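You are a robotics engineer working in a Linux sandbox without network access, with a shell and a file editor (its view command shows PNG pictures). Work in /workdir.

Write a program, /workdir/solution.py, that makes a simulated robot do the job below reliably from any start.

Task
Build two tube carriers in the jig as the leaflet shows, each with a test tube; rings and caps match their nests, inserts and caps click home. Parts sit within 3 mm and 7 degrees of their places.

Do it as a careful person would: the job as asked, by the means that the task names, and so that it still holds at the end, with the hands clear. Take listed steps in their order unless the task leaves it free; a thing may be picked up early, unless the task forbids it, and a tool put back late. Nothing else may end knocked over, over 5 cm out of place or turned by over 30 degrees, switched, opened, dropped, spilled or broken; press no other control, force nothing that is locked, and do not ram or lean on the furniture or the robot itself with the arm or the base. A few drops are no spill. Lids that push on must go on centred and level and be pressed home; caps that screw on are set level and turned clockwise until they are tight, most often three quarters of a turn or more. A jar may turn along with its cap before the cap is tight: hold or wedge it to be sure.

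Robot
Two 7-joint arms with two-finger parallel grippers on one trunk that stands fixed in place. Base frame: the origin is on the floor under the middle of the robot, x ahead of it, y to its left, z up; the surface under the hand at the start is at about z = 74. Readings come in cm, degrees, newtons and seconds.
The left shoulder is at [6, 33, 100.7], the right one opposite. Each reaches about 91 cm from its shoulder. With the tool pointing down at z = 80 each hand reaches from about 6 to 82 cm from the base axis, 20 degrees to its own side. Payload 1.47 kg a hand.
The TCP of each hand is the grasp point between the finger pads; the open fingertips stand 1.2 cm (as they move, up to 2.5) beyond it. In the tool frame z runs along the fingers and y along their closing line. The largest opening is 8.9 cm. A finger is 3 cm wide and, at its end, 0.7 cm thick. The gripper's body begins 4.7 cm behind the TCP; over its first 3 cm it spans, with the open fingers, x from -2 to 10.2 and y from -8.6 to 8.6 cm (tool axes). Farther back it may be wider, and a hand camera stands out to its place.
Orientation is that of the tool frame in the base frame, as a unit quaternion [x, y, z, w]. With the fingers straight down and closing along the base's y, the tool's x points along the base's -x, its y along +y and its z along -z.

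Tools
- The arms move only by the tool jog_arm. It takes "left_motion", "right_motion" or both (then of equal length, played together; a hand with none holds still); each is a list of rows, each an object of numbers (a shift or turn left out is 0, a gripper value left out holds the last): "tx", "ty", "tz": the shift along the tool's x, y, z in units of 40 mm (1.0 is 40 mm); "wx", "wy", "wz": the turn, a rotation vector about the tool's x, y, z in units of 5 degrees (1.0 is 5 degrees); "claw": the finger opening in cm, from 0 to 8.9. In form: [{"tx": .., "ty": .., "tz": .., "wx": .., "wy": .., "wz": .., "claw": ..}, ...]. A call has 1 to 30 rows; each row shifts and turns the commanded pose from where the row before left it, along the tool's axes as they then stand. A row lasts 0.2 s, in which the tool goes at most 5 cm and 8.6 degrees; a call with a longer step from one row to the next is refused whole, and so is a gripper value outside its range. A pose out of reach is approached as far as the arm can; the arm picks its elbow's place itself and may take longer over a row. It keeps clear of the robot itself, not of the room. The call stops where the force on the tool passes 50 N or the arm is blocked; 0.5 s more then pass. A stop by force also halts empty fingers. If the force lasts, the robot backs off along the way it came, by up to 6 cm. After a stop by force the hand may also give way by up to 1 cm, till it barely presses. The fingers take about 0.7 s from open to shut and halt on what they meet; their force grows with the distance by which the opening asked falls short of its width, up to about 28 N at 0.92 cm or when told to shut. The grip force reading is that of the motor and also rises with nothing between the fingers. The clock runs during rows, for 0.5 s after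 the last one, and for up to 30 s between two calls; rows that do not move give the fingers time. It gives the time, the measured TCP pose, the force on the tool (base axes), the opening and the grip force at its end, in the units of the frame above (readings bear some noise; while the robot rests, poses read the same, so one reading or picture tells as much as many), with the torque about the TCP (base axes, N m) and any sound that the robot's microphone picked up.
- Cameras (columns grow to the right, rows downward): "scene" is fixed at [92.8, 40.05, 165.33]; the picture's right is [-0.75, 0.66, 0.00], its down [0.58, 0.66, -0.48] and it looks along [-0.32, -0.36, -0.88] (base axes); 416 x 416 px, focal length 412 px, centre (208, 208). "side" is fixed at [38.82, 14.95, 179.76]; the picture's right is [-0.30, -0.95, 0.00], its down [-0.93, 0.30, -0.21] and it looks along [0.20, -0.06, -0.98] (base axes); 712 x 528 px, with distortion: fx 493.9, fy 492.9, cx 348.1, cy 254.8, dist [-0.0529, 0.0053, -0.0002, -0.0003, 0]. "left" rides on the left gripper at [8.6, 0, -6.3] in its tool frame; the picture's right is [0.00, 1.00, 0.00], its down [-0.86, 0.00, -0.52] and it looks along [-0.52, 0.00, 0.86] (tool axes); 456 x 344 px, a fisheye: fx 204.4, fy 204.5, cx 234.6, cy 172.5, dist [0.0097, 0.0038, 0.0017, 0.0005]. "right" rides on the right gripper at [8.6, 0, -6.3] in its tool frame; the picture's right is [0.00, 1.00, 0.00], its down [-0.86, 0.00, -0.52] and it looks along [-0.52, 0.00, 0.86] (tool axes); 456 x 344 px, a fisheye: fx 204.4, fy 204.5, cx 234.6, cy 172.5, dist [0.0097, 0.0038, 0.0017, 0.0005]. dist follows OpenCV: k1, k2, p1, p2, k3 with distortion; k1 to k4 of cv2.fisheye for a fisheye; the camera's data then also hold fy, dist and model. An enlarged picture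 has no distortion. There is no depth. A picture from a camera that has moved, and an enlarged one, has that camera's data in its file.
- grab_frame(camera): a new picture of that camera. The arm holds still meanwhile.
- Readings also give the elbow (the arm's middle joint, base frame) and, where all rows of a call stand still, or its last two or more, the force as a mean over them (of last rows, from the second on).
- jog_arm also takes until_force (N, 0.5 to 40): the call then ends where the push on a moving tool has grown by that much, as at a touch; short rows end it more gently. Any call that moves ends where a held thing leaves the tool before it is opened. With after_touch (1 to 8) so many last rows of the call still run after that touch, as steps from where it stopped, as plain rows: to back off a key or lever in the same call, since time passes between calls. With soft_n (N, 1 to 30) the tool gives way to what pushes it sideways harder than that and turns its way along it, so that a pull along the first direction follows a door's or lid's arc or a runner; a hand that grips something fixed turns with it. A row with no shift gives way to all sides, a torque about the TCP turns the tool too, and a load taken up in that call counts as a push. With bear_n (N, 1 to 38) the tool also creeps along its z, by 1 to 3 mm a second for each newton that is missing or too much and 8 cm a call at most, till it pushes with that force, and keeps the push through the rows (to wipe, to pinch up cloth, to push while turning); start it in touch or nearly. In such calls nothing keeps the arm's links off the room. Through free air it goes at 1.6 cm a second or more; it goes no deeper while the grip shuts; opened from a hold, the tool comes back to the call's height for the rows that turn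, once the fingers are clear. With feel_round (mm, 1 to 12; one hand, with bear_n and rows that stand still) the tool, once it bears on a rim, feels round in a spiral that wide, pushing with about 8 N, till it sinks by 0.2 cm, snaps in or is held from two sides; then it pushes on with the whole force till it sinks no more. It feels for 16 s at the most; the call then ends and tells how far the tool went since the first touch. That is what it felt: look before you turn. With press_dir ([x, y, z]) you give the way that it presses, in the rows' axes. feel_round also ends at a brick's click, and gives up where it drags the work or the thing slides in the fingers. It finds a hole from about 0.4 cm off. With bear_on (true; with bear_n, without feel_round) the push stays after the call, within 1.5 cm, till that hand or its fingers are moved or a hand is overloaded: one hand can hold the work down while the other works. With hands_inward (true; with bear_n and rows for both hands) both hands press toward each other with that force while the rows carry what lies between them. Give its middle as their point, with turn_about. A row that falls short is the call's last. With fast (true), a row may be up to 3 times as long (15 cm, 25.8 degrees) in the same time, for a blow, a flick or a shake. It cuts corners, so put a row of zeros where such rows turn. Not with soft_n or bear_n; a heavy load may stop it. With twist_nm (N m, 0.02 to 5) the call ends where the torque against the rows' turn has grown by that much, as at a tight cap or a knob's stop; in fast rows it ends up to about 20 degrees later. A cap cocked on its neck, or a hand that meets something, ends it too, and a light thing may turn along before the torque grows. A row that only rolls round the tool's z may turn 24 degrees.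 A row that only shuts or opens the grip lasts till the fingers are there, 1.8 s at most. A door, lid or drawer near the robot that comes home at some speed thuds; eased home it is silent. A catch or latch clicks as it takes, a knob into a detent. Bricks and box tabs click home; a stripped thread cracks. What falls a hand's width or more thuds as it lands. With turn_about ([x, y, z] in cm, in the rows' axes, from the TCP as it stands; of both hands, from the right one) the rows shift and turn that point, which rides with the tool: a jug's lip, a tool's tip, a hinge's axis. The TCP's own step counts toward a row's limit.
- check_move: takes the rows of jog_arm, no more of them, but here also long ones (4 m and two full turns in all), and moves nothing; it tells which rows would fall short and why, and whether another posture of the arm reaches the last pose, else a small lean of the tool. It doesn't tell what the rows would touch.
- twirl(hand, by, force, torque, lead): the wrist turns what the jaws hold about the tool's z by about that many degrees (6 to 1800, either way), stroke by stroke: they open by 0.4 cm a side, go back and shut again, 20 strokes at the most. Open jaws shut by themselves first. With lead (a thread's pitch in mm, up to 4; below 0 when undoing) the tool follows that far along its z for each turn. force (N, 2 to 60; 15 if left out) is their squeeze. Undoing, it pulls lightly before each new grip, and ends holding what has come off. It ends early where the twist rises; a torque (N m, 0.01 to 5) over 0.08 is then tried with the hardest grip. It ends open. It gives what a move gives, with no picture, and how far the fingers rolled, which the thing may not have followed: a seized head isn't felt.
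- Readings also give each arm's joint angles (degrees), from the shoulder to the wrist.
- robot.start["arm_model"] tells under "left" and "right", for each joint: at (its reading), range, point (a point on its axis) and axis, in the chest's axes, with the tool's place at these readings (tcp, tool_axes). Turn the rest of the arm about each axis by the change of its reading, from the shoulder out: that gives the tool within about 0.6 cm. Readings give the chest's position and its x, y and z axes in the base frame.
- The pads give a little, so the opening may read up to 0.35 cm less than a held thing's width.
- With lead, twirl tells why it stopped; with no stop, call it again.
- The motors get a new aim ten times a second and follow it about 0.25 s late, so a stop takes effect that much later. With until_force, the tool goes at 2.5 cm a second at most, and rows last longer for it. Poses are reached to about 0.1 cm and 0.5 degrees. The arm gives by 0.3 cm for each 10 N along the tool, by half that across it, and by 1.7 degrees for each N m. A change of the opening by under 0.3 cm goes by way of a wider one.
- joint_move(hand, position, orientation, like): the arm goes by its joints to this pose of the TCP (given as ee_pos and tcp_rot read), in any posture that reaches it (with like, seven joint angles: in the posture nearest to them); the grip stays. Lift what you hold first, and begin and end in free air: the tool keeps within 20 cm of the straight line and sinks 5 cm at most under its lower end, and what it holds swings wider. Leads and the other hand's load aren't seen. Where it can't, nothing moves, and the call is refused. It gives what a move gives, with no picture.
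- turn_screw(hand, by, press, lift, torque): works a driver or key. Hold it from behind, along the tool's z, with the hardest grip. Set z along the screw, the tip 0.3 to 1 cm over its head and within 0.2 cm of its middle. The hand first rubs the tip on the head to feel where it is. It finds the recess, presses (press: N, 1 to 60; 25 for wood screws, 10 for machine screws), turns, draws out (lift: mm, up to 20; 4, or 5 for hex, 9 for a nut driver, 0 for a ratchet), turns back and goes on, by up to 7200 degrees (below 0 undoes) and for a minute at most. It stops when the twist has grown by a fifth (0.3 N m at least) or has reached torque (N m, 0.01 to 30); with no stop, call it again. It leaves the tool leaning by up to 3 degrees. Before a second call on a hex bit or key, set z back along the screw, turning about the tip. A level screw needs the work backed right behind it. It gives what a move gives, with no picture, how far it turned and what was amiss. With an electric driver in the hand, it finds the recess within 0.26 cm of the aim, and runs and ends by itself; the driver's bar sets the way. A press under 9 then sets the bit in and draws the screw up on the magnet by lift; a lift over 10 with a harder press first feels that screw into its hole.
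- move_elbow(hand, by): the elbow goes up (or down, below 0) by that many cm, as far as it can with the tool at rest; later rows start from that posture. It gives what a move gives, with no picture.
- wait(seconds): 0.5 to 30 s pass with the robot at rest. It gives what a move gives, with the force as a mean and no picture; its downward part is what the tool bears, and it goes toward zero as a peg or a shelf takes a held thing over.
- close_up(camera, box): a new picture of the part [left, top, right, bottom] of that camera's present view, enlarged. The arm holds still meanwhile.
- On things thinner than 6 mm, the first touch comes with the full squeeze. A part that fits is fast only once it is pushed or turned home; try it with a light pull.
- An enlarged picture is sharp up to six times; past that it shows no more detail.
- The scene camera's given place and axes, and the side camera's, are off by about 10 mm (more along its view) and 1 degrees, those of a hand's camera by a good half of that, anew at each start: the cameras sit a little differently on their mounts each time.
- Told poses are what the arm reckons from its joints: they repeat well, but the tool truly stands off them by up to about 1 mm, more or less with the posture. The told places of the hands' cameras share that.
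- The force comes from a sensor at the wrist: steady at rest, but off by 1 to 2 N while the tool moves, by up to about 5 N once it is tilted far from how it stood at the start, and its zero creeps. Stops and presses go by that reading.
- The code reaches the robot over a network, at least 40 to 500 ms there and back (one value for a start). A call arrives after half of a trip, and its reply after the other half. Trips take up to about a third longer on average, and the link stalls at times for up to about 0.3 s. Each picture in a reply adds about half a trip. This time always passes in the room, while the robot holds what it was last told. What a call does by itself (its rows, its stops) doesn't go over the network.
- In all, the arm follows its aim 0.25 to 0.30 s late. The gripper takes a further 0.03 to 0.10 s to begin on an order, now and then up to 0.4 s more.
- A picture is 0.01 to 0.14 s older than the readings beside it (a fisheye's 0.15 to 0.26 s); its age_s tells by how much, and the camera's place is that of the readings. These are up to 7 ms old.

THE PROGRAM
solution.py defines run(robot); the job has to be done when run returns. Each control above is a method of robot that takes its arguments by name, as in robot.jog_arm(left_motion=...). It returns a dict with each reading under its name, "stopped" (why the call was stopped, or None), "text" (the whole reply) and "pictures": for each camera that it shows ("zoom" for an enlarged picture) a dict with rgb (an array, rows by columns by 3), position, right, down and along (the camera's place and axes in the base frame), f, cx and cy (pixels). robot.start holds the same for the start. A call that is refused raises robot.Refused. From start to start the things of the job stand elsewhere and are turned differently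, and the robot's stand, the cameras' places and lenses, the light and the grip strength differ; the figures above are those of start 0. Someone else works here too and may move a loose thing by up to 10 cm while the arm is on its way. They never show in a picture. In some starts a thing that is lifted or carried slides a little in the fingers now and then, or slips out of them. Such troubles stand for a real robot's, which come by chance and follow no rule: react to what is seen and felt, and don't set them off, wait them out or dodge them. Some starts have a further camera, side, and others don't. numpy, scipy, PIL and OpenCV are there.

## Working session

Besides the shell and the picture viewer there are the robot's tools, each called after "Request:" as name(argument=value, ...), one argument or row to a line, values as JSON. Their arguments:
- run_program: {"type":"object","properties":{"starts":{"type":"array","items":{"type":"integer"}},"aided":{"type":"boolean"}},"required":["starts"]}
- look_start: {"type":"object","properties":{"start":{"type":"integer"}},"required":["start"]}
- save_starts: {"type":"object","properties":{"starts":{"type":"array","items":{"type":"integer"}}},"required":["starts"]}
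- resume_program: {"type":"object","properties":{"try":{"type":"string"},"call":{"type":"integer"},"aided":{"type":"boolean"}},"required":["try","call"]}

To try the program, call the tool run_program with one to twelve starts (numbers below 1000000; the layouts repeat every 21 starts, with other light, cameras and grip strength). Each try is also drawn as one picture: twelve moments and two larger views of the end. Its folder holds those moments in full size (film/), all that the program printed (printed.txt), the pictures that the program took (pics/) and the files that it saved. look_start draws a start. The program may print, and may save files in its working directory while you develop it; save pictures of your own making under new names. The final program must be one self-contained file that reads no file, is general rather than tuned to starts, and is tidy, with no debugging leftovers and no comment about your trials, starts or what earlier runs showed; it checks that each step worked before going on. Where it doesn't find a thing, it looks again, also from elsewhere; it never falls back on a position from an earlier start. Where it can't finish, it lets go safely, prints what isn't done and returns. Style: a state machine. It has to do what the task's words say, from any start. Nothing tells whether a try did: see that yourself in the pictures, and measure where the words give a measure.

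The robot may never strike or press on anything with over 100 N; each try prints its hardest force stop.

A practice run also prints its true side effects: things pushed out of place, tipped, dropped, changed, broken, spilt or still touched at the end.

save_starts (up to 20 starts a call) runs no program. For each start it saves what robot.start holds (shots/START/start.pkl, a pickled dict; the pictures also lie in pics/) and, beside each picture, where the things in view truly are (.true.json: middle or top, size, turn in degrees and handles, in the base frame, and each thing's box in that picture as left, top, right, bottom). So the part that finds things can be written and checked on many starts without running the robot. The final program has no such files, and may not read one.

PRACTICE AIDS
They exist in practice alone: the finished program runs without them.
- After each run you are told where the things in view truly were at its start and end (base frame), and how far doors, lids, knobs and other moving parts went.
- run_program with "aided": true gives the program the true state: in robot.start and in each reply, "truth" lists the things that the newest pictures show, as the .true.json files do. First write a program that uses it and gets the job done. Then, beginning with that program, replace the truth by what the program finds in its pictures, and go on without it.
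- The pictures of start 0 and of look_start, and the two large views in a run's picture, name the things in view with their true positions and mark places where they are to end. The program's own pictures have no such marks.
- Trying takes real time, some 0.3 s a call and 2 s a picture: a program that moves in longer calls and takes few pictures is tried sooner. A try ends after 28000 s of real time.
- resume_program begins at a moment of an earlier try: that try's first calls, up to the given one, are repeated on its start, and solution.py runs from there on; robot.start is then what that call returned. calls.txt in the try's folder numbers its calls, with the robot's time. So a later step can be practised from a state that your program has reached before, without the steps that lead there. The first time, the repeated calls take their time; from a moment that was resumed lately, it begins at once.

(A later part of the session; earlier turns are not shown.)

```bash
cd /workdir; wc -l src/*; cat src/70_builder.py
```

```text
    61 src/10_head.py
   191 src/20_shape.py
    81 src/25_parts.py
   221 src/30_view.py
   284 src/40_hand.py
   150 src/50_bench.py
   373 src/55_search.py
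   275 src/60_plan.py
   513 src/70_builder.py
  2149 total
# ---------------------------------------------------------------- the job

SEARCH_ORDER = ("insert", "marker ring", "cap", "body", "foot", "ballast ring", "tube")
# Survey stops: the cameras' x, the left one's y, the right one's y, and the stretch of x that they picture.
TILES = ((38, 42, -14, 30, 64), (58, 42, -14, 59, 94), (58, 14, -42, 59, 94), (38, 14, -42, 30, 64))
# Views of the jig that calibrate a camera: the wrist's twist, the tool's tilt and the distance.
CALIBRATION_VIEWS = ((0, -20, 28), (-75, 0, 21), (0, -31, 20), (75, 0, 21))
HOVER = 4.0


class State(Enum):
    SURVEY = auto()       # picture the whole bench
    CALIBRATE = auto()    # measure the hand cameras' mounts against the nests
    SEARCH = auto()       # find the parts that are not accounted for
    CHOOSE = auto()       # pick the next step of the leaflet and plan its trip
    INSPECT = auto()      # look at the part from just above
    GRASP = auto()
    CARRY = auto()
    ALIGN = auto()        # measure the held part against what it fits onto
    SEAT = auto()
    SET_DOWN = auto()     # put the part on the table, to take it in a better way
    CHECK = auto()        # see that the released part sits in its place
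    PRESS = auto()        # push home a part that is in its place but has not clicked
    STRAIGHTEN = auto()   # stand up a tube that leans in its insert
    LOOK_ROUND = auto()   # picture the place where a part went missing
    REVIEW = auto()       # see where the jig is and that all that was put in is still there
    FINISH = auto()
    DONE = auto()


class Builder:
    """The state machine. Each state is the method of its name, which returns the next state."""

    def __init__(self, robot):
        self.link, self.bench = Link(robot), Bench()
        self.hands = [Hand(self.link, "left"), Hand(self.link, "right")]
        self.hand = self.hands[0]
        self.views, self.calibrated, self.surveys, self.looks = [], False, 0, []
        self.part = self.kind = self.nest = self.plan = self.held = self.aim = self.lost_at = None
        self.attempts, self.visits, self.misses = Counter(), Counter(), []
        self.reviewed, self.in_doubt, self.felt_home, self.trouble = False, False, False, None

    def run(self):
        state = State.SURVEY
        while state is not State.DONE:
            self.visits[state] += 1
            try:
                state = getattr(self, state.name.lower())()
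            except Exception as error:       # a refused call, for one: the hands must still let go and move clear
                state = State.DONE if state is State.FINISH else self.give_up(f"{state.name} failed with {error!r}")

    def give_up(self, trouble):
        self.trouble = trouble
        return State.FINISH

    # ------------------------------------------------------------ moving about

    def travel(self, goal, opening=None):
        """Takes the working hand to the goal: high over everything when it is empty, low when it holds a part."""
        hand = self.hand
        boxes = boxes_for(hand.opening, max(hand.opening, opening or 0), self.held)
        near = apart(hand.point, goal.point) < 5
        headroom = 1.8 if self.held or near else 9.0
        hand.play(hand.rows(path(hand, self.bench, goal, boxes, headroom), opening) + [{}])
        return hand.is_at(goal)

    def park(self):
        hand = self.hand
        if not hand.is_at(hand.rest) and not self.travel(hand.rest):
            hand.shift(max(TABLE + 20 - hand.point[2], 0) * UP)
            hand.take_posture(hand.rest, hand.posture(hand.rest, 0))

    def work_with(self, hand, *goals):
        """Makes this the working hand, with the other one out of its way and its own joints ready for the goals."""
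        self.hand = self.hands[hand is self.hands[0]]
        self.park()
        self.hand = hand
        goals = [goal.moved(3 * UP) for goal in goals]
        if hand.strain(hand.joints, [hand.pose, *goals]) > 95:
            self.park()
            postures = [hand.posture(hand.rest, roll) for roll in (0, -15, 15, -30, 30, -45, 45)]
            easiest = min(postures, key=lambda joints: max(hand.strain(joints, [hand.rest, *goals]), 70))
            hand.take_posture(hand.rest, easiest)

    def look_at(self, place, radius, twist=0, tilt=-12, distance=21):
        """A picture round the place from above, or None if no hand gets there."""
        for hand in sorted(self.hands, key=lambda h: apart(h.shoulder, place) - 8 * (h is self.hand)):
            pose = viewpoint(hand, self.bench, place, twist, tilt, distance)
            if pose:
                self.work_with(hand, pose)
                self.travel(pose, 8.9)
                return hand.look(np.vstack([circle(radius, 0, 1.0) + place, place + 5 * UP]))
        return None

    def look_close(self, *solids, margin=0.9):
        points = np.vstack([solid.skin() for solid in solids])
        return self.hand.look(np.vstack([points + margin * way for way in (*np.eye(3)[:2], *-np.eye(3)[:2])]))

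    # ------------------------------------------------------------ finding things

    def survey(self):
        if self.surveys >= 4:
            return self.give_up("the jig was not found" if not self.bench.nests else "a part was not found")
        offset = np.array([0, (0, 4, -4, 2)[self.surveys], self.surveys])
        self.surveys += 1
        for self.hand in self.hands if self.views else []:
            self.park()
            self.hand.take_posture(self.hand.rest, self.hand.posture(self.hand.rest, 0))
        self.views = []
        for x, *ys, near, far in TILES:
            goals = [(hand, Pose(offset + [x - 4.1, y, TABLE + 27], 180, -31)) for hand, y in zip(self.hands, ys)]
            self.link.play({hand.side: hand.rows(hand.route(hand.pose, goal), 8.9) for hand, goal in goals})
            for hand, goal in goals:
                corners = itertools.product(np.linspace(near, far, 3), goal.point[1] + np.array([-18, 0, 18]), [TABLE])
                self.views.append(hand.look(list(corners)))
        if self.calibrated:
            return State.SEARCH
        for hand in self.hands:
            pixels = [view.rgb.reshape(-1, 3) for view in self.views if view.camera is hand.camera]
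            hand.camera.table_colour = np.median(np.vstack(pixels), axis=0)
        self.bench.nests = []
        self.bench.chart(self.views)
        self.bench.nests = find_nests(self.views, self.bench)
        return State.CALIBRATE if self.bench.nests else State.SURVEY

    def calibrate(self):
        nests, spread = self.bench.nests, [0.5, 0.5, 0.8, 1, 1, 0]
        for hand in self.hands:
            middle = self.bench.jig.origin + JIG_TOP * UP
            poses = [viewpoint(hand, self.bench, middle, *view) for view in CALIBRATION_VIEWS]
            poses, sightings, misfit = [pose for pose in poses if pose], [], np.inf
            self.work_with(hand, *poses)
            for pose in poses:
                if self.travel(pose):
                    reach, depths = (1.2, (-0.4, 0, 0.4)) if sightings else (3.0, np.arange(-2.4, 2.5, 0.6))
                    view = self.look_close(*(nest.solid for nest in nests), margin=reach)
                    fits = [locate(view, nest.solid, nest.colour, reach, spread, depths=depths) for nest in nests]
                    sightings += [(view, nest, fit) for nest, fit in zip(nests, fits) if fit.quality > SURE]
                    misfit = fit_mount(hand.camera, sightings, nests)
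            if len(sightings) < 5 or misfit > 3 + 2 * self.surveys:
                return State.SURVEY
        for view in self.views:
            view.correct(view.camera.mount)
        self.bench.chart(self.views)
        self.bench.holders = find_holders(self.views, self.bench)
        self.calibrated, self.surveys = True, 1
        return State.SEARCH

    def missing(self):
        """The kinds and colours of the parts that are not accounted for."""
        nests = self.bench.nests
        parts = self.bench.loose + [part for nest in nests for part in nest.parts.values()]
        wanted = Counter((name, KINDS[name].colour_for(nest.colour)) for name in SEARCH_ORDER for nest in nests)
        return wanted - Counter((part.kind.name, part.colour) for part in parts)

    def search(self):
        doubts = self.scan(lambda kind: [None])
        if self.surveys != 1 or self.lost_at is not None:
            doubts += self.scan(toppled_poses) + self.hunches()
        self.resolve(doubts)
        return State.SURVEY if self.missing() and self.surveys < 2 else State.CHOOSE

    def scan(self, postures):
        """Adopts the missing parts that clearly stand in the views. Lists (quality, name, colour, place) for doubts."""
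        doubts = []
        for name, colour in self.missing():
            for poses in postures(KINDS[name]):
                for fit in search(self.views, self.bench, KINDS[name].shape, colour, poses, known=self.bench.solids()):
                    if fit.quality > SURE and poses is None and not self.bench.jig.covers(fit.solid.middle):
                        self.adopt(name, colour, fit.solid)
                    elif fit.quality > POSSIBLE / (1 + (self.surveys > 2)):
                        doubts.append((fit.quality, name, colour, fit.solid.middle))
        return doubts

    def hunches(self):
        """Places worth a close look although the views show nothing there: where a part went missing, and the nests."""
        bench, doubts = self.bench, []
        for name, colour in self.missing() if self.lost_at is not None else []:
            places = [np.array([*self.lost_at[:2], bench.floor(self.lost_at) + 1])]
            if bench.jig.covers(self.lost_at, 4) or self.surveys > 1:
                places += [nest.solid.at(height) for nest in bench.nests for height in (1, KINDS[name].seat + 2)]
            doubts += [(SURE - 0.01 * apart(place, self.lost_at), name, colour, place) for place in places]
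        return doubts

    def adopt(self, name, colour, solid):
        taken = any(overlap(solid.shape, solid.middle, part.solid, 1.0) for part in self.bench.loose)
        if self.missing()[name, colour] and not taken:
            self.bench.loose.append(Part(KINDS[name], colour, solid))

    def resolve(self, doubts):
        """Takes a closer look at the most promising places, as long as such parts are missing."""
        def earlier_looks(name, place, first=0):
            return sum(name == other and np.linalg.norm(place - there) < 2.5 for other, there in self.looks[first:])

        first, budget = len(self.looks), Counter()
        doubts.sort(key=lambda doubt: 0.15 * earlier_looks(doubt[1], doubt[3]) - doubt[0])
        for _, name, colour, place in doubts:
            wanted = self.missing()[name, colour] and budget[name, colour] < 4
            taken = any(overlap(KINDS[name].shape, place, part.solid, 1.2) for part in self.bench.loose)
            if wanted and not taken and not earlier_looks(name, place, first):
                twist = (0, -60, 60, 110, -110)[earlier_looks(name, place) % 5]
                solid = self.examine(KINDS[name], colour, place, twist)
                budget[name, colour] += 1
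                self.looks.append((name, place))
                if solid:
                    self.adopt(name, colour, solid)

    def examine(self, kind, colour, place, twist):
        """The pose of a part near the place, if one look finds it and one from another side bears that out."""
        view = self.look_at(place, 6.0, twist, -4)
        fit = view and identify(view, self.bench, kind, colour, place)
        if not fit or fit.quality < FAIR:
            return None
        for other_twist in sorted((twist - 75, twist + 75), key=abs):
            other = self.look_at(fit.solid.middle, 4.5, np.clip(other_twist, -130, 130), -4)
            second = other and corroborate(other, self.bench, kind, colour, fit.solid, view.eye)
            if second and second.quality > LIKELY and fit.quality * second.quality > 0.23:
                return second.solid
        return fit.solid if fit.quality > CLEAR else None

    def lose(self, place):
        """Gives up the belief about where the part is."""
        if self.part in self.bench.loose:
            self.bench.loose.remove(self.part)
        self.held, self.lost_at, self.surveys = None, np.array([*place[:2], TABLE]), 0
        return State.LOOK_ROUND

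    def look_round(self):
        views = [self.look_at(self.lost_at, 15, twist, -28, 29) for twist in (0, 70)]
        self.views = [view for view in views if view]
        return State.SEARCH

    # ------------------------------------------------------------ fetching a part

    def steps_left(self):
        return [(kind, nest) for kind in KINDS.values() for nest in self.bench.nests if kind.name not in nest.parts]

    def choose(self):
        bench, steps = self.bench, self.steps_left()
        self.visits.clear()
        if self.in_doubt or not (steps or self.reviewed):
            return State.REVIEW
        if not steps:
            return State.FINISH
        kind = steps[0][0]
        self.attempts[kind.name] += 1
        if self.attempts[kind.name] > 20:
            return self.give_up(f"a {kind.name} could not be put in")
        jobs = [(part, nest) for other, nest in steps for part in bench.loose
                if other is kind is part.kind and part.colour == kind.colour_for(nest.colour)]
        if not jobs:
            return State.SURVEY
        on_jig = [(part, nest) for part, nest in jobs if bench.jig.covers(part.solid.middle)]
        neighbours = [(other, None) for other in bench.loose
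                      if any(0 < apart(other.solid.middle, part.solid.middle) < 7 for part, _ in jobs)]
        for some in (on_jig, jobs, neighbours):
            self.plan = None
            for part, nest in some:
                self.plan = plan_trip(self.hands, bench, part, nest, self.plan)
            if self.plan:
                self.part, self.kind, self.nest = self.plan.part, self.plan.part.kind, self.plan.nest
                return State.INSPECT
        return self.give_up(f"no hand can take the {jobs[0][0]}")

    def inspect(self):
        plan, part, expected = self.plan, self.part, self.part.solid
        self.work_with(plan.hand, plan.grasp, plan.put)
        if not self.travel(plan.grasp.moved(HOVER * UP), plan.opening):
            part.tried.append(plan.grasp)
            return State.CHOOSE
        resting = expected.skin()[:, 2].min() < self.bench.floor(expected.middle) + 0.05
        upright = resting and expected.axis[2] > 0.999
        view = self.look_close(expected, margin=1.3)
        spread = [0.3, 0.3, 0.02 if resting else 0.3, *([0, 0, 0] if upright else [4, 4, 8])]
        fit = locate(view, expected, part.colour, 1.1, spread, self.bench.blockers(expected.middle, part))
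        fit.quality *= trust(view, part.kind, fit.solid)
        if fit.quality < SURE:
            other = identify(view, self.bench, part.kind, part.colour, expected.middle, part)
            fit = max(fit, other, key=lambda one: evidence(view, one))
        if fit.quality < (LIKELY if apart(fit.solid.middle, expected.middle) < 0.8 else SURE):
            return self.lose(expected.middle)
        part.solid = solid = fit.solid
        axis = solid.axis * (np.sign(solid.axis @ expected.axis) if part.kind.symmetric else 1)
        if np.linalg.norm(solid.middle - expected.middle) > 0.8 or angle_between(axis, expected.axis) > 8:
            return State.CHOOSE
        plan.grasp = plan.grasp.moved(solid.middle - expected.middle)
        return State.GRASP

    def grasp(self):
        hand, plan, part = self.hand, self.plan, self.part
        self.link.sounds.clear()
        hand.shift(plan.grasp.point - hand.point + 2.6 * UP)
        hand.shift(plan.grasp.point - hand.point, step=0.5, until_force=6)
        if hand.point[2] < plan.grasp.point[2] + 0.25:
            hand.grip(0)
            if self.holding() and hand.opening < plan.pinch.width + 0.3:
                self.held = into_tool(part.solid, hand.point, hand.axes)
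                if plan.pinch.square:
                    self.held = centred(self.held.shape, self.held.middle * [1, 0, 1], unit(self.held.axis * [1, 0, 1]))
                self.bench.loose.remove(part)
                part.tried, part.margin, self.misses, self.looks = [], 0.0, [], []
                return self.let_be() if part.kind.clicks and self.clicked() else State.CARRY
            hand.grip(plan.opening)
        else:
            part.margin += 0.15
        part.tried.append(plan.grasp)
        hand.shift(HOVER * UP)
        return State.CHOOSE if len(part.tried) % 4 else self.lose(part.solid.middle)

    def in_hand(self):
        return out_of_tool(self.held, self.hand.point, self.hand.axes)

    def holding(self):
        return self.hand.opening > self.plan.pinch.width - 0.45

    def let_be(self):
        """Leaves a part that has slipped out or clicked unbidden. Over its nest it may be in its place."""
        place, self.felt_home = self.in_hand().middle, False
        self.let_go(2.0)
        return State.CHECK if self.plan.to_nest and apart(place, self.nest.solid.base) < 2 else self.lose(place)

    def carry(self):
        put = put_pose(self.held, self.plan.place, self.plan.put.heading, self.plan.put.tilt)
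        goal = put.moved(1.5 * UP)
        if self.plan.to_nest:
            guide = self.nest.guide(self.kind).solid
            goal = hover_pose(self.hand, self.bench, self.held, put, guide, self.kind.entry + 1.2)
        for _ in range(3):
            arrived = self.travel(goal)
            if not self.holding():
                return self.let_be()
            if arrived:
                return State.ALIGN if self.plan.to_nest else State.SET_DOWN
            self.work_with(self.hand, goal)
        return self.give_up(f"the way with the {self.part} is blocked")

    def redirect(self, to_nest):
        """Plans anew where to put the held part: in its nest, if that is asked and can be done, else on the table."""
        hand, plan, kind, tilt = self.hand, self.plan, self.kind, upright_tilt(self.kind, self.held)
        options = [(self.nest.seat(kind).base, tilt, self.nest)] if to_nest else []
        spot = free_place(self.hands, self.bench, self.part, self.in_hand().middle)
        tilts = (tilt, tilt + kind.tipping, tilt - kind.tipping, hand.pose.tilt, 0)
        options += [(spot, other, None) for other in tilts]
        for place, tilt, nest in options:
            _, put = best_put(hand, self.bench, self.part, self.held, plan.pinch.width, place, tilt, nest, self.misses)
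            if put:
                plan.place, plan.put, plan.to_nest = place, put, nest is not None
                return State.CARRY
        return self.give_up(f"there is no room to put the {self.part} down")

    def lower_and_let_go(self):
        """Puts the held part on the surface under it and gives the pose in which it should come to rest."""
        floor = self.bench.floor(self.in_hand().middle)
        self.hand.shift((floor - self.in_hand().skin()[:, 2].min() - 0.6) * UP, step=0.2, until_force=3)
        solid = self.in_hand()
        self.let_go()
        return come_to_rest(self.kind, solid, floor)

    def set_down(self):
        self.part.solid = self.lower_and_let_go()
        self.part.spots.append(self.part.solid.middle)
        self.bench.loose.append(self.part)
        return State.CHOOSE

    def let_go(self, lift=HOVER):
        self.hand.grip(self.plan.pinch.width + RELEASE)
        self.held = None
        self.hand.shift(lift * UP)

    # ------------------------------------------------------------ putting it in

    def align(self):
        hand, kind, guide = self.hand, self.kind, self.nest.guide(self.kind)
        view = self.look_close(self.in_hand(), guide.solid)
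        held = locate_held(view, hand, self.in_hand(), self.part.colour)
        if held.quality < (FAIR if np.linalg.norm(held.solid.middle - self.in_hand().middle) < 0.25 else LIKELY):
            return self.redirect(to_nest=False)
        self.held = into_tool(held.solid, hand.point, hand.axes)
        blockers = [held.solid] + self.bench.blockers(guide.solid.middle, guide)
        lean = 2.0 if kind.guide == "tube" else 0.2
        target = locate(view, guide.solid, guide.colour, 0.7, [0.2, 0.2, 0.02, lean, lean, 0], blockers)
        if target.quality < FAIR or self.visits[State.ALIGN] > 4:
            self.in_doubt = True
            return self.redirect(to_nest=False)
        if abs(upright_tilt(kind, self.held) - hand.pose.tilt) > 3:
            return self.redirect(to_nest=True)
        self.aim = target.solid.at(self.nest.seat(kind).base[2] + kind.entry - target.solid.base[2])
        return State.SEAT

    def underside(self):
        solid = self.in_hand()
        return solid.middle - solid.axis * np.sign(solid.axis[2]) * solid.shape.height / 2

    def gap(self):
        """How far the held part is above its seat."""
        return self.underside()[2] - self.nest.seat(self.kind).base[2]

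    def sink(self, force):
        self.hand.shift(-max(self.gap() + 0.03 * force + 0.4, 0.3) * UP, step=0.2, until_force=force)

    def clicked(self):
        """Whether more has snapped home than has popped out since the part was taken."""
        return self.link.sounds["snap"] + self.link.sounds["click"] > self.link.sounds["pop"]

    def seat(self):
        hand, kind, way = self.hand, self.kind, self.aim - self.underside()
        if hand.shift(way * [1, 1, 0], (way[2] + 0.4) * UP, step=0.5, until_force=10) and self.holding():
            hand.shift((self.aim - self.underside()) * [1, 1, 0] - 0.1 * UP)
            if self.holding():
                self.sink(7)
        if self.holding() and kind.play < self.gap() < 0.35 and not self.clicked():
            self.sink(13)
        if self.holding() and kind.play < self.gap() < kind.entry + 0.25 and not self.clicked():
            hand.play([{}] * 3, bear_n=10, feel_round=3, press_dir=(-UP @ hand.axes).tolist())
            self.sink(7)
        if not self.holding():
            return self.let_be()
        self.felt_home = self.clicked() or self.gap() < kind.play + 0.1
        if self.felt_home and not kind.sways and apart(self.underside(), self.nest.solid.base) > 0.3:
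            self.nest.move_to(self.underside())
        if self.felt_home or kind.clicks and self.gap() < 0.5:
            self.let_go()
            return State.CHECK
        self.misses.append(hand.pose.heading)
        hand.shift(max(kind.entry + 1.0 - self.gap(), 0.7) * UP, step=0.5)
        return self.redirect(to_nest=True) if self.holding() else self.let_be()

    def check(self):
        kind, seat = self.kind, self.nest.seat(self.kind)
        view = self.look_close(seat)
        spread = [0.2, 0.2, 0.05 if self.felt_home else 0.3, 2, 2, 0]
        fit = locate(view, seat, self.part.colour, 0.6, spread, self.bench.blockers(seat.middle))
        placed = fit.quality > LIKELY and is_placed(kind, fit.solid, seat)
        if not placed and not (kind.clicks and self.clicked() and fit.quality > FAIR):
            self.in_doubt = True
            return self.lose(seat.middle)
        self.part.solid = fit.solid
        leans, strays = angle_between(fit.solid.axis, UP) > 2.5, apart(fit.solid.middle, seat.middle) > 0.22
        if kind.sways and self.visits[State.STRAIGHTEN] < (3 if leans else 2 if strays else 0):
            return State.STRAIGHTEN
        if kind.clicks and not self.clicked() and self.visits[State.PRESS] < 2:
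            return State.PRESS
        self.part.solid, self.part.clicked = seat, self.clicked()
        self.nest.parts[kind.name], self.reviewed = self.part, False
        return State.CHOOSE

    def press(self):
        hand, shape = self.hand, self.kind.shape
        opening = max(2 * shape.radius - 1.6, 0)
        pose = grip_pose(self.part.solid.at(shape.height), 0, hand.pose.heading, 0, opening)
        self.travel(pose.moved(2 * UP), opening)
        hand.shift(pose.point - hand.point + 0.6 * UP)
        hand.shift(-1.8 * UP, step=0.2, until_force=5 + 4 * self.visits[State.PRESS])
        hand.shift(2 * UP)
        self.let_go(2.5)
        return State.CHECK

    def straighten(self):
        hand, kind, solid = self.hand, self.kind, self.part.solid
        point, seat = solid.at(kind.grip), self.nest.seat(kind).at(kind.grip)
        pose = grip_pose(np.array([*point[:2], seat[2]]), kind.depth, hand.pose.heading, hand.pose.tilt, kind.width, 0)
        hand.shift((pose.point - hand.point) * [1, 1, 0])
        hand.shift(pose.point - hand.point, step=0.5, until_force=4)
        hand.grip(0)
        hand.shift((seat - point) * [1, 1, 0], step=0.1)
        self.let_go()
        return State.CHECK

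    def review(self):
        bench, self.in_doubt, self.reviewed = self.bench, False, True
        views = [view for twist in (-45, 45) if (view := self.look_at(bench.jig.origin + 4 * UP, 8, twist, -4, 23))]
        rings = [sighting(views, bench, nest) for nest in bench.nests]
        if not all(rings):
            views = [view for twist in (0, 70) if (view := self.look_at(bench.jig.origin, 18, twist, -28, 33))]
            rings = [nest.solid for nest in find_nests(views, bench)]
        if not rings:
            return self.give_up("the jig was not found")
        for nest, ring in zip(bench.nests, rings):
            nest.move_to(ring.base)
            for part in reversed(list(nest.parts.values())):
                if not sighting(views, bench, part):
                    del nest.parts[part.kind.name]
                elif part.kind.name != "marker ring":
                    break
        self.views, self.surveys = views, 0
        return State.SEARCH if self.missing() else State.CHOOSE

    def finish(self):
        if self.held and self.holding():
            if self.bench.jig.covers(self.in_hand().middle, 3):
                spot = free_place(self.hands, self.bench, self.part, self.in_hand().middle)
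                self.travel(put_pose(self.held, spot + 1.5 * UP, self.hand.pose.heading, self.hand.pose.tilt))
            self.lower_and_let_go()
        for self.hand in self.hands:
            self.park()
        return State.DONE

    def report(self):
        left = [f"{kind.name} in the {nest.colour} nest" for kind, nest in self.steps_left()]
        if self.trouble:
            print(f"Stopped, since {self.trouble}. Not done: {', '.join(left) or 'the whole job'}.")
        else:
            print("Both carriers are built.")
        for nest in self.bench.nests:
            for part in nest.parts.values():
                if part.kind.clicks and not part.clicked:
                    print(f"The {part} in the {nest.colour} nest was pressed down, but no click was heard.")


def run(robot):
    builder = Builder(robot)
    builder.run()
    builder.report()
```

```bash
cd /workdir; ls runs/025_start1009/pics | tail -20; ls runs/025_start1009/film; cat tail.py; cat mk.sh; cat capoff.py; cat src/25_parts.py; cat src/10_head.py
```

```text
265_zoom.json
265_zoom.png
272_zoom.json
272_zoom.png
275_zoom.json
275_zoom.png
281_zoom.json
281_zoom.png
289_zoom.json
289_zoom.png
296_zoom.json
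296_zoom.png
304_zoom.json
304_zoom.png
311_zoom.json
311_zoom.png
313_zoom.json
313_zoom.png
315_zoom.json
315_zoom.png
00_0s.png
01_45s.png
02_63s.png
03_122s.png
04_148s.png
05_186s.png
06_228s.png
07_286s.png
08_337s.png
09_420s.png
10_497s.png
11_617s.png


# ---- dev logging
import pickle, time, re
_T0=time.time();_LOG=open('log.txt','w');_B=[None];_N=[0];_FITS=[]
def _log(*a): _LOG.write(' '.join(str(x) for x in a)+'\n');_LOG.flush()
def _r(v,n=2): return str(np.round(np.asarray(v,float),n).tolist()).replace(' ','')
def _wrap_state(name):
    f=getattr(Builder,name)
    def g(self):
        _B[0]=self;_FITS.clear();t0=time.process_time();r=f(self);x=''
        if time.time()-_T0>3000 and r not in(State.FINISH,State.DONE): r=self.give_up('DEV time cap')
        if name=='choose' and r is State.INSPECT:
            p=self.plan;x=f'{p.part} {self.nest and self.nest.colour} {p.hand.side} w{p.pinch.width:.1f} cost {p.cost:.1f} at {_r(p.part.solid.base,1)} ax {_r(p.part.solid.axis,1)} tw {p.hand.twist(p.grasp):.0f} tilt {p.grasp.tilt} op {p.opening-p.pinch.width:.1f} put tw {p.hand.twist(p.put):.0f} tilt {p.put.tilt:.0f} nest {p.to_nest}'
        if name=='calibrate': x=' '.join(_r(h.camera.mount[:3])+_r(np.degrees(h.camera.mount[3:])) for h in self.hands)+' '.join(_r(n.solid.base) for n in self.bench.nests)
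        if name=='search': x=f'missing {dict(self.missing())} holders {len(self.bench.holders)}'
        if name in('inspect','align','check','review') and _FITS:
            x=' | '.join(f'q{f_.quality:.2f} v{f_.in_view:.1f} d{_r((f_.solid.base-s.base)@frame_about(UP,level(self.hand.pose.heading)))} a{angle_between(f_.solid.axis,s.axis):.1f}' for v,s,f_ in _FITS[:8])
            v=_FITS[0][0];im=((v.rgb[:,:,::-1]/255.)**.8*255).astype(np.uint8).copy()
            for v_,s,f_ in _FITS[:4]:
                if v_ is v:
                    for q in v.project(outline(v,f_.solid,(),6)[0]): cv2.circle(im,tuple(int(c) for c in np.round(q*16)),12,(0,255,0),-1,cv2.LINE_AA,4)
            _N[0]+=1;cv2.imwrite(f'o{_N[0]:03d}_{name}_{self.kind.name[:4]}.jpg',im);x=f'o{_N[0]:03d} '+x
        _log(f'{name.upper()}>{r.name} t{self.link.readings["t"]:.0f} cpu{time.process_time()-t0:.0f} j3 {self.hand.read("joint angles")[2]:.0f}',x,self.trouble or '')
        return r
    setattr(Builder,name,g)
for _s in State:
    if _s is not State.DONE:_wrap_state(_s.name.lower())
_depth=[0]
def _wrap_fit(name):
    f=globals()[name]
    def g(view,solid,*a,**k):
        _depth[0]+=1
        try:r=f(view,solid,*a,**k)
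        finally:_depth[0]-=1
        if not _depth[0]:_FITS.append((view,a[0] if name=='locate_held' else solid,r))
        return r
    globals()[name]=g
def _wrap_quiet(name):
    f=globals()[name]
    def g(*a,**k):
        _depth[0]+=1
        try:r=f(*a,**k)
        finally:_depth[0]-=1
        if not _depth[0] and _B[0].calibrated and len(_B[0].attempts):(r and r[0].quality>.3) and _log('   search',a[3],len(a[4] or []) if len(a)>4 else '',[(round(float(x.quality),2),_r(x.solid.middle,1),_r(x.solid.axis,1)) for x in r[:3]])
        return r
    globals()[name]=g
_wrap_fit('locate');_wrap_fit('locate_held');_wrap_fit('refine');_wrap_quiet('search')
_play=Link.play
def _p(self,motions,**lim):
    ok=_play(self,motions,**lim);r=self.readings;b=_B[0]
    extra={k:v for k,v in r.items() if k not in('pictures','text','t','truth') and not k.startswith(('left','right','chest','stopped','stops so'))}
    txt=[l[:170] for l in r['text'].split('\n') if not re.match('left_|right_|chest|t:|stopped in row|stops so|heard',l) and 'joints allow' not in l]
    if txt: extra['txt']=txt
    if lim or not ok or extra or (len(motions)==1 and 'claw' in list(motions.values())[0][0] and len(list(motions.values())[0])==1):
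        h=b.hand;x=''
        if b.held is not None and b.plan.to_nest:
            x='rel '+_r((b.underside()-b.nest.seat(b.kind).base)@frame_about(UP,level(h.pose.heading)))
        elif b.plan: x='err '+_r(h.point-b.plan.grasp.point)
        _log('    ',{k:v for k,v in lim.items() if k!='press_dir'},x,'F',_r(np.array(h.read('contact_force'))@frame_about(UP,level(h.pose.heading)),1),'w',h.opening,re.sub(r'stopped in row (\d+) \(\w+ hand\): the force on the tool changed by as much as was asked.*',r'TOUCH\1',str(r['stopped'] or ''))[:150],extra or '')
    return ok
Link.play=_p

_tp=Hand.take_posture
def _t(self,pose,j):
    j0=self.joints;_tp(self,pose,j);_log('     posture',self.side,_r(j0,0),_r(j,0),_r(self.joints,0))
Hand.take_posture=_t

_TRUTH=[[]];_TN={'ballast ring':'ballast ring','body':'carrier body','foot':'carrier foot','insert':'carrier insert','tube':'empty test tube','marker ring':'marker ring','cap':'test tube cap'}
def _true(kind,near):
    c=[t for t in _TRUTH[0] if t['name']==_TN[kind.name]]
    if not c: return ''
    t=min(c,key=lambda t:apart(np.array(t['centre'],float),near));return f"TRUE {_r(t['centre'],1)} tilt {t.get('tilt')} yaw {t.get('yaw')}"
def _save(view,solid,name):
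    im=((view.rgb[:,:,::-1]/255.)**.8*255).astype(np.uint8).copy()
    if solid is not None:
        for q in view.project(outline(view,solid,(),6)[0]): cv2.circle(im,tuple(int(c) for c in np.round(q*16)),12,(0,255,0),-1,cv2.LINE_AA,4)
    _N[0]+=1;cv2.imwrite(f'o{_N[0]:03d}_{name}.jpg',im);return f'o{_N[0]:03d}'
_anyhow=locate_anyhow
def locate_anyhow(view,bench,kind,*a):
    _depth[0]+=1;f=_anyhow(view,bench,kind,*a);_depth[0]-=1
    return f
_ident=identify
def identify(view,bench,kind,colour,place,*but):
    f=_ident(view,bench,kind,colour,place,*but);s=f.solid;o=_save(view,s,'ident_'+kind.name[:4])
    v=_B[0].hand.lens;pickle.dump(dict(pic=view.pic,mount=view.camera.mount,tc=view.camera.table_colour,blockers=[vars(b) for b in view.blockers],kind=kind.name,colour=colour,place=place,
        known=[(next((k for k in KINDS if KINDS[k].shape is x.shape),'nest' if x.shape is NEST else 'holder'),x.base,x.axis) for x in bench.solids(*but)],truth=_TRUTH[0]),open(o+'.pkl','wb'))
    _log('  IDENT',o,kind.name,'at',_r(place,1),f'-> q{f.quality:.2f}',_r(s.middle,1),_r(s.axis),_true(kind,s.middle));return f
_vi=View.__init__
def _v(self,picture,*a):
    _vi(self,picture,*a);self.pic=picture
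View.__init__=_v
class _Spy:
    def __init__(s,r): s._r=r
    def __getattr__(s,n):
        f=getattr(s._r,n)
        if n not in('close_up','grab_frame'): return f
        def g(**k):
            x=f(**k);_TRUTH[0]=(x.get('truth') or []);_TRUTH[0]=_TRUTH[0]['things'] if isinstance(_TRUTH[0],dict) else _TRUTH[0];return x
        return g
_insp=Builder.inspect
def _i(self):
    r=_insp(self)
    if _FITS and not self.kind.symmetric and _FITS[0][2].quality>.4:
        v,_,f=_FITS[0];k=self.kind;s=centred(k.shape,f.solid.middle,-f.solid.axis)
        if k.name=='foot': s=s.moved(-0.8*f.solid.axis)
        g=locate(v,s,self.part.colour,.4,[.3,.3,.02,0,0,0],self.bench.blockers(s.middle,self.part))
        _log('   flip',k.name,f'q{g.quality:.2f}',[None if h is None else round(h,3) for h in (hollowness(v,k,f.solid),hollowness(v,k,g.solid))],_true(k,s.middle))
    return r
Builder.inspect=_i
_run=run
def run(robot):
    _STRESS.update(on='truth' in robot.start,rng=np.random.default_rng(int(np.asarray(robot.start['pictures']['left']['rgb']).sum())))
    _STRESS['k0']=_STRESS['rng'].integers(0,6)
    _run(_Spy(robot))
_STRESS={'modes':{}}
def _mode(b):
    if not _STRESS['on'] or not b.held or not b.plan.to_nest: return None
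    key=(b.kind.name,len(b.steps_left()))
    if key not in _STRESS['modes']:
        _STRESS['modes'][key]=_STRESS['rng'].choice(['none','carry','tumble','seat'],p=[.45,.15,.15,.25]) if list(KINDS).index(b.kind.name)>=_STRESS['k0'] else 'none'
    return key,_STRESS['modes'][key]
def _drop(b,rows,key):
    _log('  STRESS',key,_STRESS['modes'][key]);_STRESS['modes'][key]='none'
    rows[max(len(rows)-2,0)]['claw']=min(b.plan.pinch.width+.7,8.9);b.hand.play(rows+[{}]*4);b.hand.shift(1.5*UP);b.hand.grip(0)
_trav=Builder.travel
def _tr(self,goal,opening=None):
    m=_mode(self);h=self.hand;rng=_STRESS['rng']
    if m and m[1] in('carry','tumble'):
        poses=path(h,self.bench,goal,boxes_for(h.opening,h.opening,self.held),1.8);poses=poses[:max(3,int(len(poses)*rng.uniform(.25,.9)))]
        if m[1]=='tumble':
            p=poses[-1].moved(3*UP);q=Pose(p.point,p.heading,rng.uniform(-62,-35));poses+=[p]+h.route(p,q)+[q]*2
        _drop(self,h.rows(poses),m[0]);return False
    return _trav(self,goal,opening)
Builder.travel=_tr
_seat=Builder.seat
def _s(self):
    m=_mode(self);h=self.hand
    if m and m[1]=='seat':
        way=self.aim-self.underside();u=_STRESS['rng'].uniform(.3,1.1)
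        h.shift(way*[1,1,0]*min(u,1));_drop(self,[{},{}],m[0]);r=self.let_be();_log('SEAT>'+r.name);return r
    return _seat(self)
Builder.seat=_s
_corr=corroborate
def corroborate(view,bench,kind,colour,solid,eye):
    _depth[0]+=1;f=_corr(view,bench,kind,colour,solid,eye);_depth[0]-=1;s=f.solid
    _log('  SECOND',_save(view,s,'second_'+kind.name[:4]),f'q{f.quality:.2f}',_r(s.middle,1),_r(s.axis),_true(kind,s.middle));return f
#!/bin/bash
cd /workdir; cat src/*.py tail.py > solution.py; python3 -m pyflakes solution.py 2>/dev/null | head; python3 -c "import ast;ast.parse(open('solution.py').read())"
import glob,re,numpy as np,sys
for kind in('tube','cap'):
    R=[]
    for f in sorted(sum((glob.glob(f'runs/{r}_*/log.txt') for r in sys.argv[1:]),[])):
        cur=None
        for l in open(f):
            if l.startswith('CHOOSE>INSPECT'): cur=kind if f' {kind} ' in l else None
            m=cur and l.startswith('CHECK>CHOOSE') and re.search(r'd(\[[^\]]*\]) a([\d.]+)',l)
            if m: d=eval(m[1]);R.append((round(float(np.hypot(*d[:2])),2),float(m[2]),d,f[5:-8]))
    a=np.array([r[:2] for r in R]);print(kind,len(R),'offset pct',np.percentile(a[:,0],[50,75,90,97,100]).round(2),'angle',np.percentile(a[:,1],[50,75,90,97,100]).round(1),'mean d',np.mean([r[2] for r in R],0).round(2))
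    for r in sorted(R)[-7:]: print('  ',r)
# ---------------------------------------------------------------- the kit

TRAY_FLOOR, TRAY_RIM, TRAY_SIZE = 0.4, 1.0, (21.0, 19.0)
JIG_TOP, JIG_SIZE, NEST_GAP = 1.7, (16.0, 8.8), 8.0
NEST = Shape([(1.91, 0), (2.345, 0), (2.345, 0.39), (2.012, 0.39), (1.91, 0.275)])
HOLDER = Shape([(0.74, 0), (0.96, 0), (0.96, 2.4), (0.74, 2.4)])
HOLDER_PLACES = ((-6.8, 3.1), (-6.8, -4.4))     # in the frame of the tray that has them
LEAFLET_LEAN, LEAFLET_LENGTH, LEAFLET_DEPTH = 28.0, 31.0, 19.0


@dataclass(eq=False)
class Kind:
    """One sort of part. Heights count from its underside."""

    name: str
    shape: Shape
    colours: tuple       # the colours that it comes in
    grip: float          # the height at which the pads take it
    depth: float         # how far the fingertips reach below that
    width: float         # its thickness there
    side_grip: float     # the height at which they take it when it lies on its side
    seat: float          # its height over the nest's floor when seated
    entry: float         # how far above the seat it first meets the stack
    guide: str           # the part that it fits onto
    play: float = 0.25   # how far above the seat it may seem to stop when it is home
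    clicks: bool = False
    symmetric: bool = False
    wall: float = 0.0    # the thickness of its wall, if it may be taken by that
    sways: bool = False  # whether it has room to lean when it is seated
    plain_end: int = 0   # 1 if only its top is a plain face, -1 if only its underside is
    relief: float = 0.0  # how much darker than its rim the middle of the other end is at the least

    @property
    def tipping(self):
        """A lean from which it still falls back upright."""
        foot = self.shape.profile[self.shape.profile[:, 1] == 0, 0].max()
        return max(np.degrees(np.arctan2(foot, self.shape.core)) - 8, 0)

    def colour_for(self, nest_colour):
        return nest_colour if nest_colour in self.colours else self.colours[0]


KINDS = {kind.name: kind for kind in [       # in the leaflet's order
    Kind("foot",
         Shape([(0, 0), (1.872, 0), (1.872, 0.3), (1.715, 0.3), (1.715, 0.6), (1.872, 0.6), (1.872, 0.9), (0.6, 0.9),
                (0.6, 1.58), (0.478, 1.7), (0, 1.7)]),
         colours=("white",), grip=1.33, depth=0.31, width=1.2, side_grip=0.45,
         seat=0.0, entry=0.4, guide="nest", play=0.12, plain_end=-1, relief=0.07),
    Kind("ballast ring",
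         Shape([(0.69, 0), (1.2, 0), (1.24, 0.04), (1.24, 0.75), (1.2, 0.79), (0.69, 0.79), (0.638, 0.74),
                (0.638, 0.05)]),
         colours=("steel",), grip=0.45, depth=0.33, width=2.48, side_grip=0.4,
         seat=0.9, entry=0.8, guide="foot", symmetric=True, wall=0.7),
    Kind("body",
         Shape([(1.384, 0), (1.634, 0), (1.634, 3.43), (1.484, 3.58), (1.055, 3.58), (0.955, 3.433), (0.955, 0.83),
                (1.279, 0.83), (1.279, 0.154)]),
         colours=("white",), grip=2.6, depth=0.8, width=3.2, side_grip=2.9,
         seat=0.9, entry=0.8, guide="ballast ring"),
    Kind("marker ring",
         Shape([(1.743, 0), (1.835, 0), (1.877, 0.042), (1.877, 1.056), (1.835, 1.098), (1.743, 1.098), (1.701, 1.056),
                (1.701, 0.042)]),
         colours=("yellow", "blue"), grip=0.6, depth=0.42, width=3.76, side_grip=0.55,
         seat=0.9, entry=3.6, guide="body", symmetric=True),
    Kind("insert",
         Shape([(0, 0), (0.817, 0), (0.917, 0.147), (0.917, 2.8), (1.334, 2.8), (1.334, 3.43), (1.263, 3.5),
                (0.855, 3.5), (0.695, 3.265), (0.695, 0.3), (0, 0.3)]),
         colours=("red",), grip=3.24, depth=0.25, width=2.65, side_grip=3.15,
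         seat=1.74, entry=2.75, guide="body", clicks=True),
    Kind("tube",
         Shape([(0, 0), (0.45, 0.19), (0.638, 0.638), (0.638, 3.343), (0.638, 5.98), (0.638, 7.5), (0, 7.5)],
               opaque=[(0.57, 3.343), (0.638, 3.343), (0.638, 5.98), (0.57, 5.98)], round_end=0.638),
         colours=("white",), grip=6.75, depth=0.7, width=1.27, side_grip=6.7,
         seat=2.05, entry=3.2, guide="insert", sways=True),
    Kind("cap",
         Shape([(0.735, 0), (0.846, 0), (0.846, 1.395), (0.705, 1.546), (0, 1.546), (0, 1.42), (0.677, 1.42),
                (0.677, 0.1)]),
         colours=("yellow", "blue"), grip=0.85, depth=0.55, width=1.68, side_grip=0.8,
         seat=8.45, entry=1.1, guide="tube", clicks=True, sways=True, plain_end=1, relief=0.4),
]}


"""Builds two tube carriers in the jig.

Every part is a solid of revolution, so its pose is a point (the middle of its underside) and an axis.
The hand cameras find the parts by fitting such models to the edges in their pictures.
A state machine then fetches the parts in the leaflet's order, seats each one and checks it.
Lengths are in cm, forces in N and angles in degrees.
"""
import itertools
import re
from collections import Counter
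from contextlib import suppress
from dataclasses import dataclass, field
from enum import Enum, auto

import cv2
import numpy as np
from scipy.optimize import least_squares
from scipy.spatial import cKDTree
from scipy.spatial.distance import cdist
from scipy.spatial.transform import Rotation

UP = np.array([0.0, 0.0, 1.0])
TABLE = 74.0


def unit(v):
    v = np.asarray(v, float)
    return v / np.maximum(np.linalg.norm(v, axis=-1, keepdims=True), 1e-9)


def level(heading):
    """The horizontal unit vector with this heading."""
    return np.array([np.cos(np.radians(heading)), np.sin(np.radians(heading)), 0.0])


def heading_of(v):
    return np.degrees(np.arctan2(v[1], v[0]))


def angle_between(a, b):
    return np.degrees(np.arccos(np.clip(unit(a) @ unit(b), -1, 1)))


def apart(a, b):
    """The horizontal distance between two points."""
    return float(np.hypot(*(a - b)[:2]))


def wrap(angle):
    return (angle + 180) % 360 - 180


def frame_about(axis, toward):
    """Columns x, y, z with z along the axis and x as near to `toward` as it can be."""
    x = toward - axis * (toward @ axis)
    if np.linalg.norm(x) < 1e-6:
        x = np.cross(axis, [0.6, 0.8, 0.1])
    x = unit(x)
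    return np.column_stack([x, np.cross(axis, x), axis])
```

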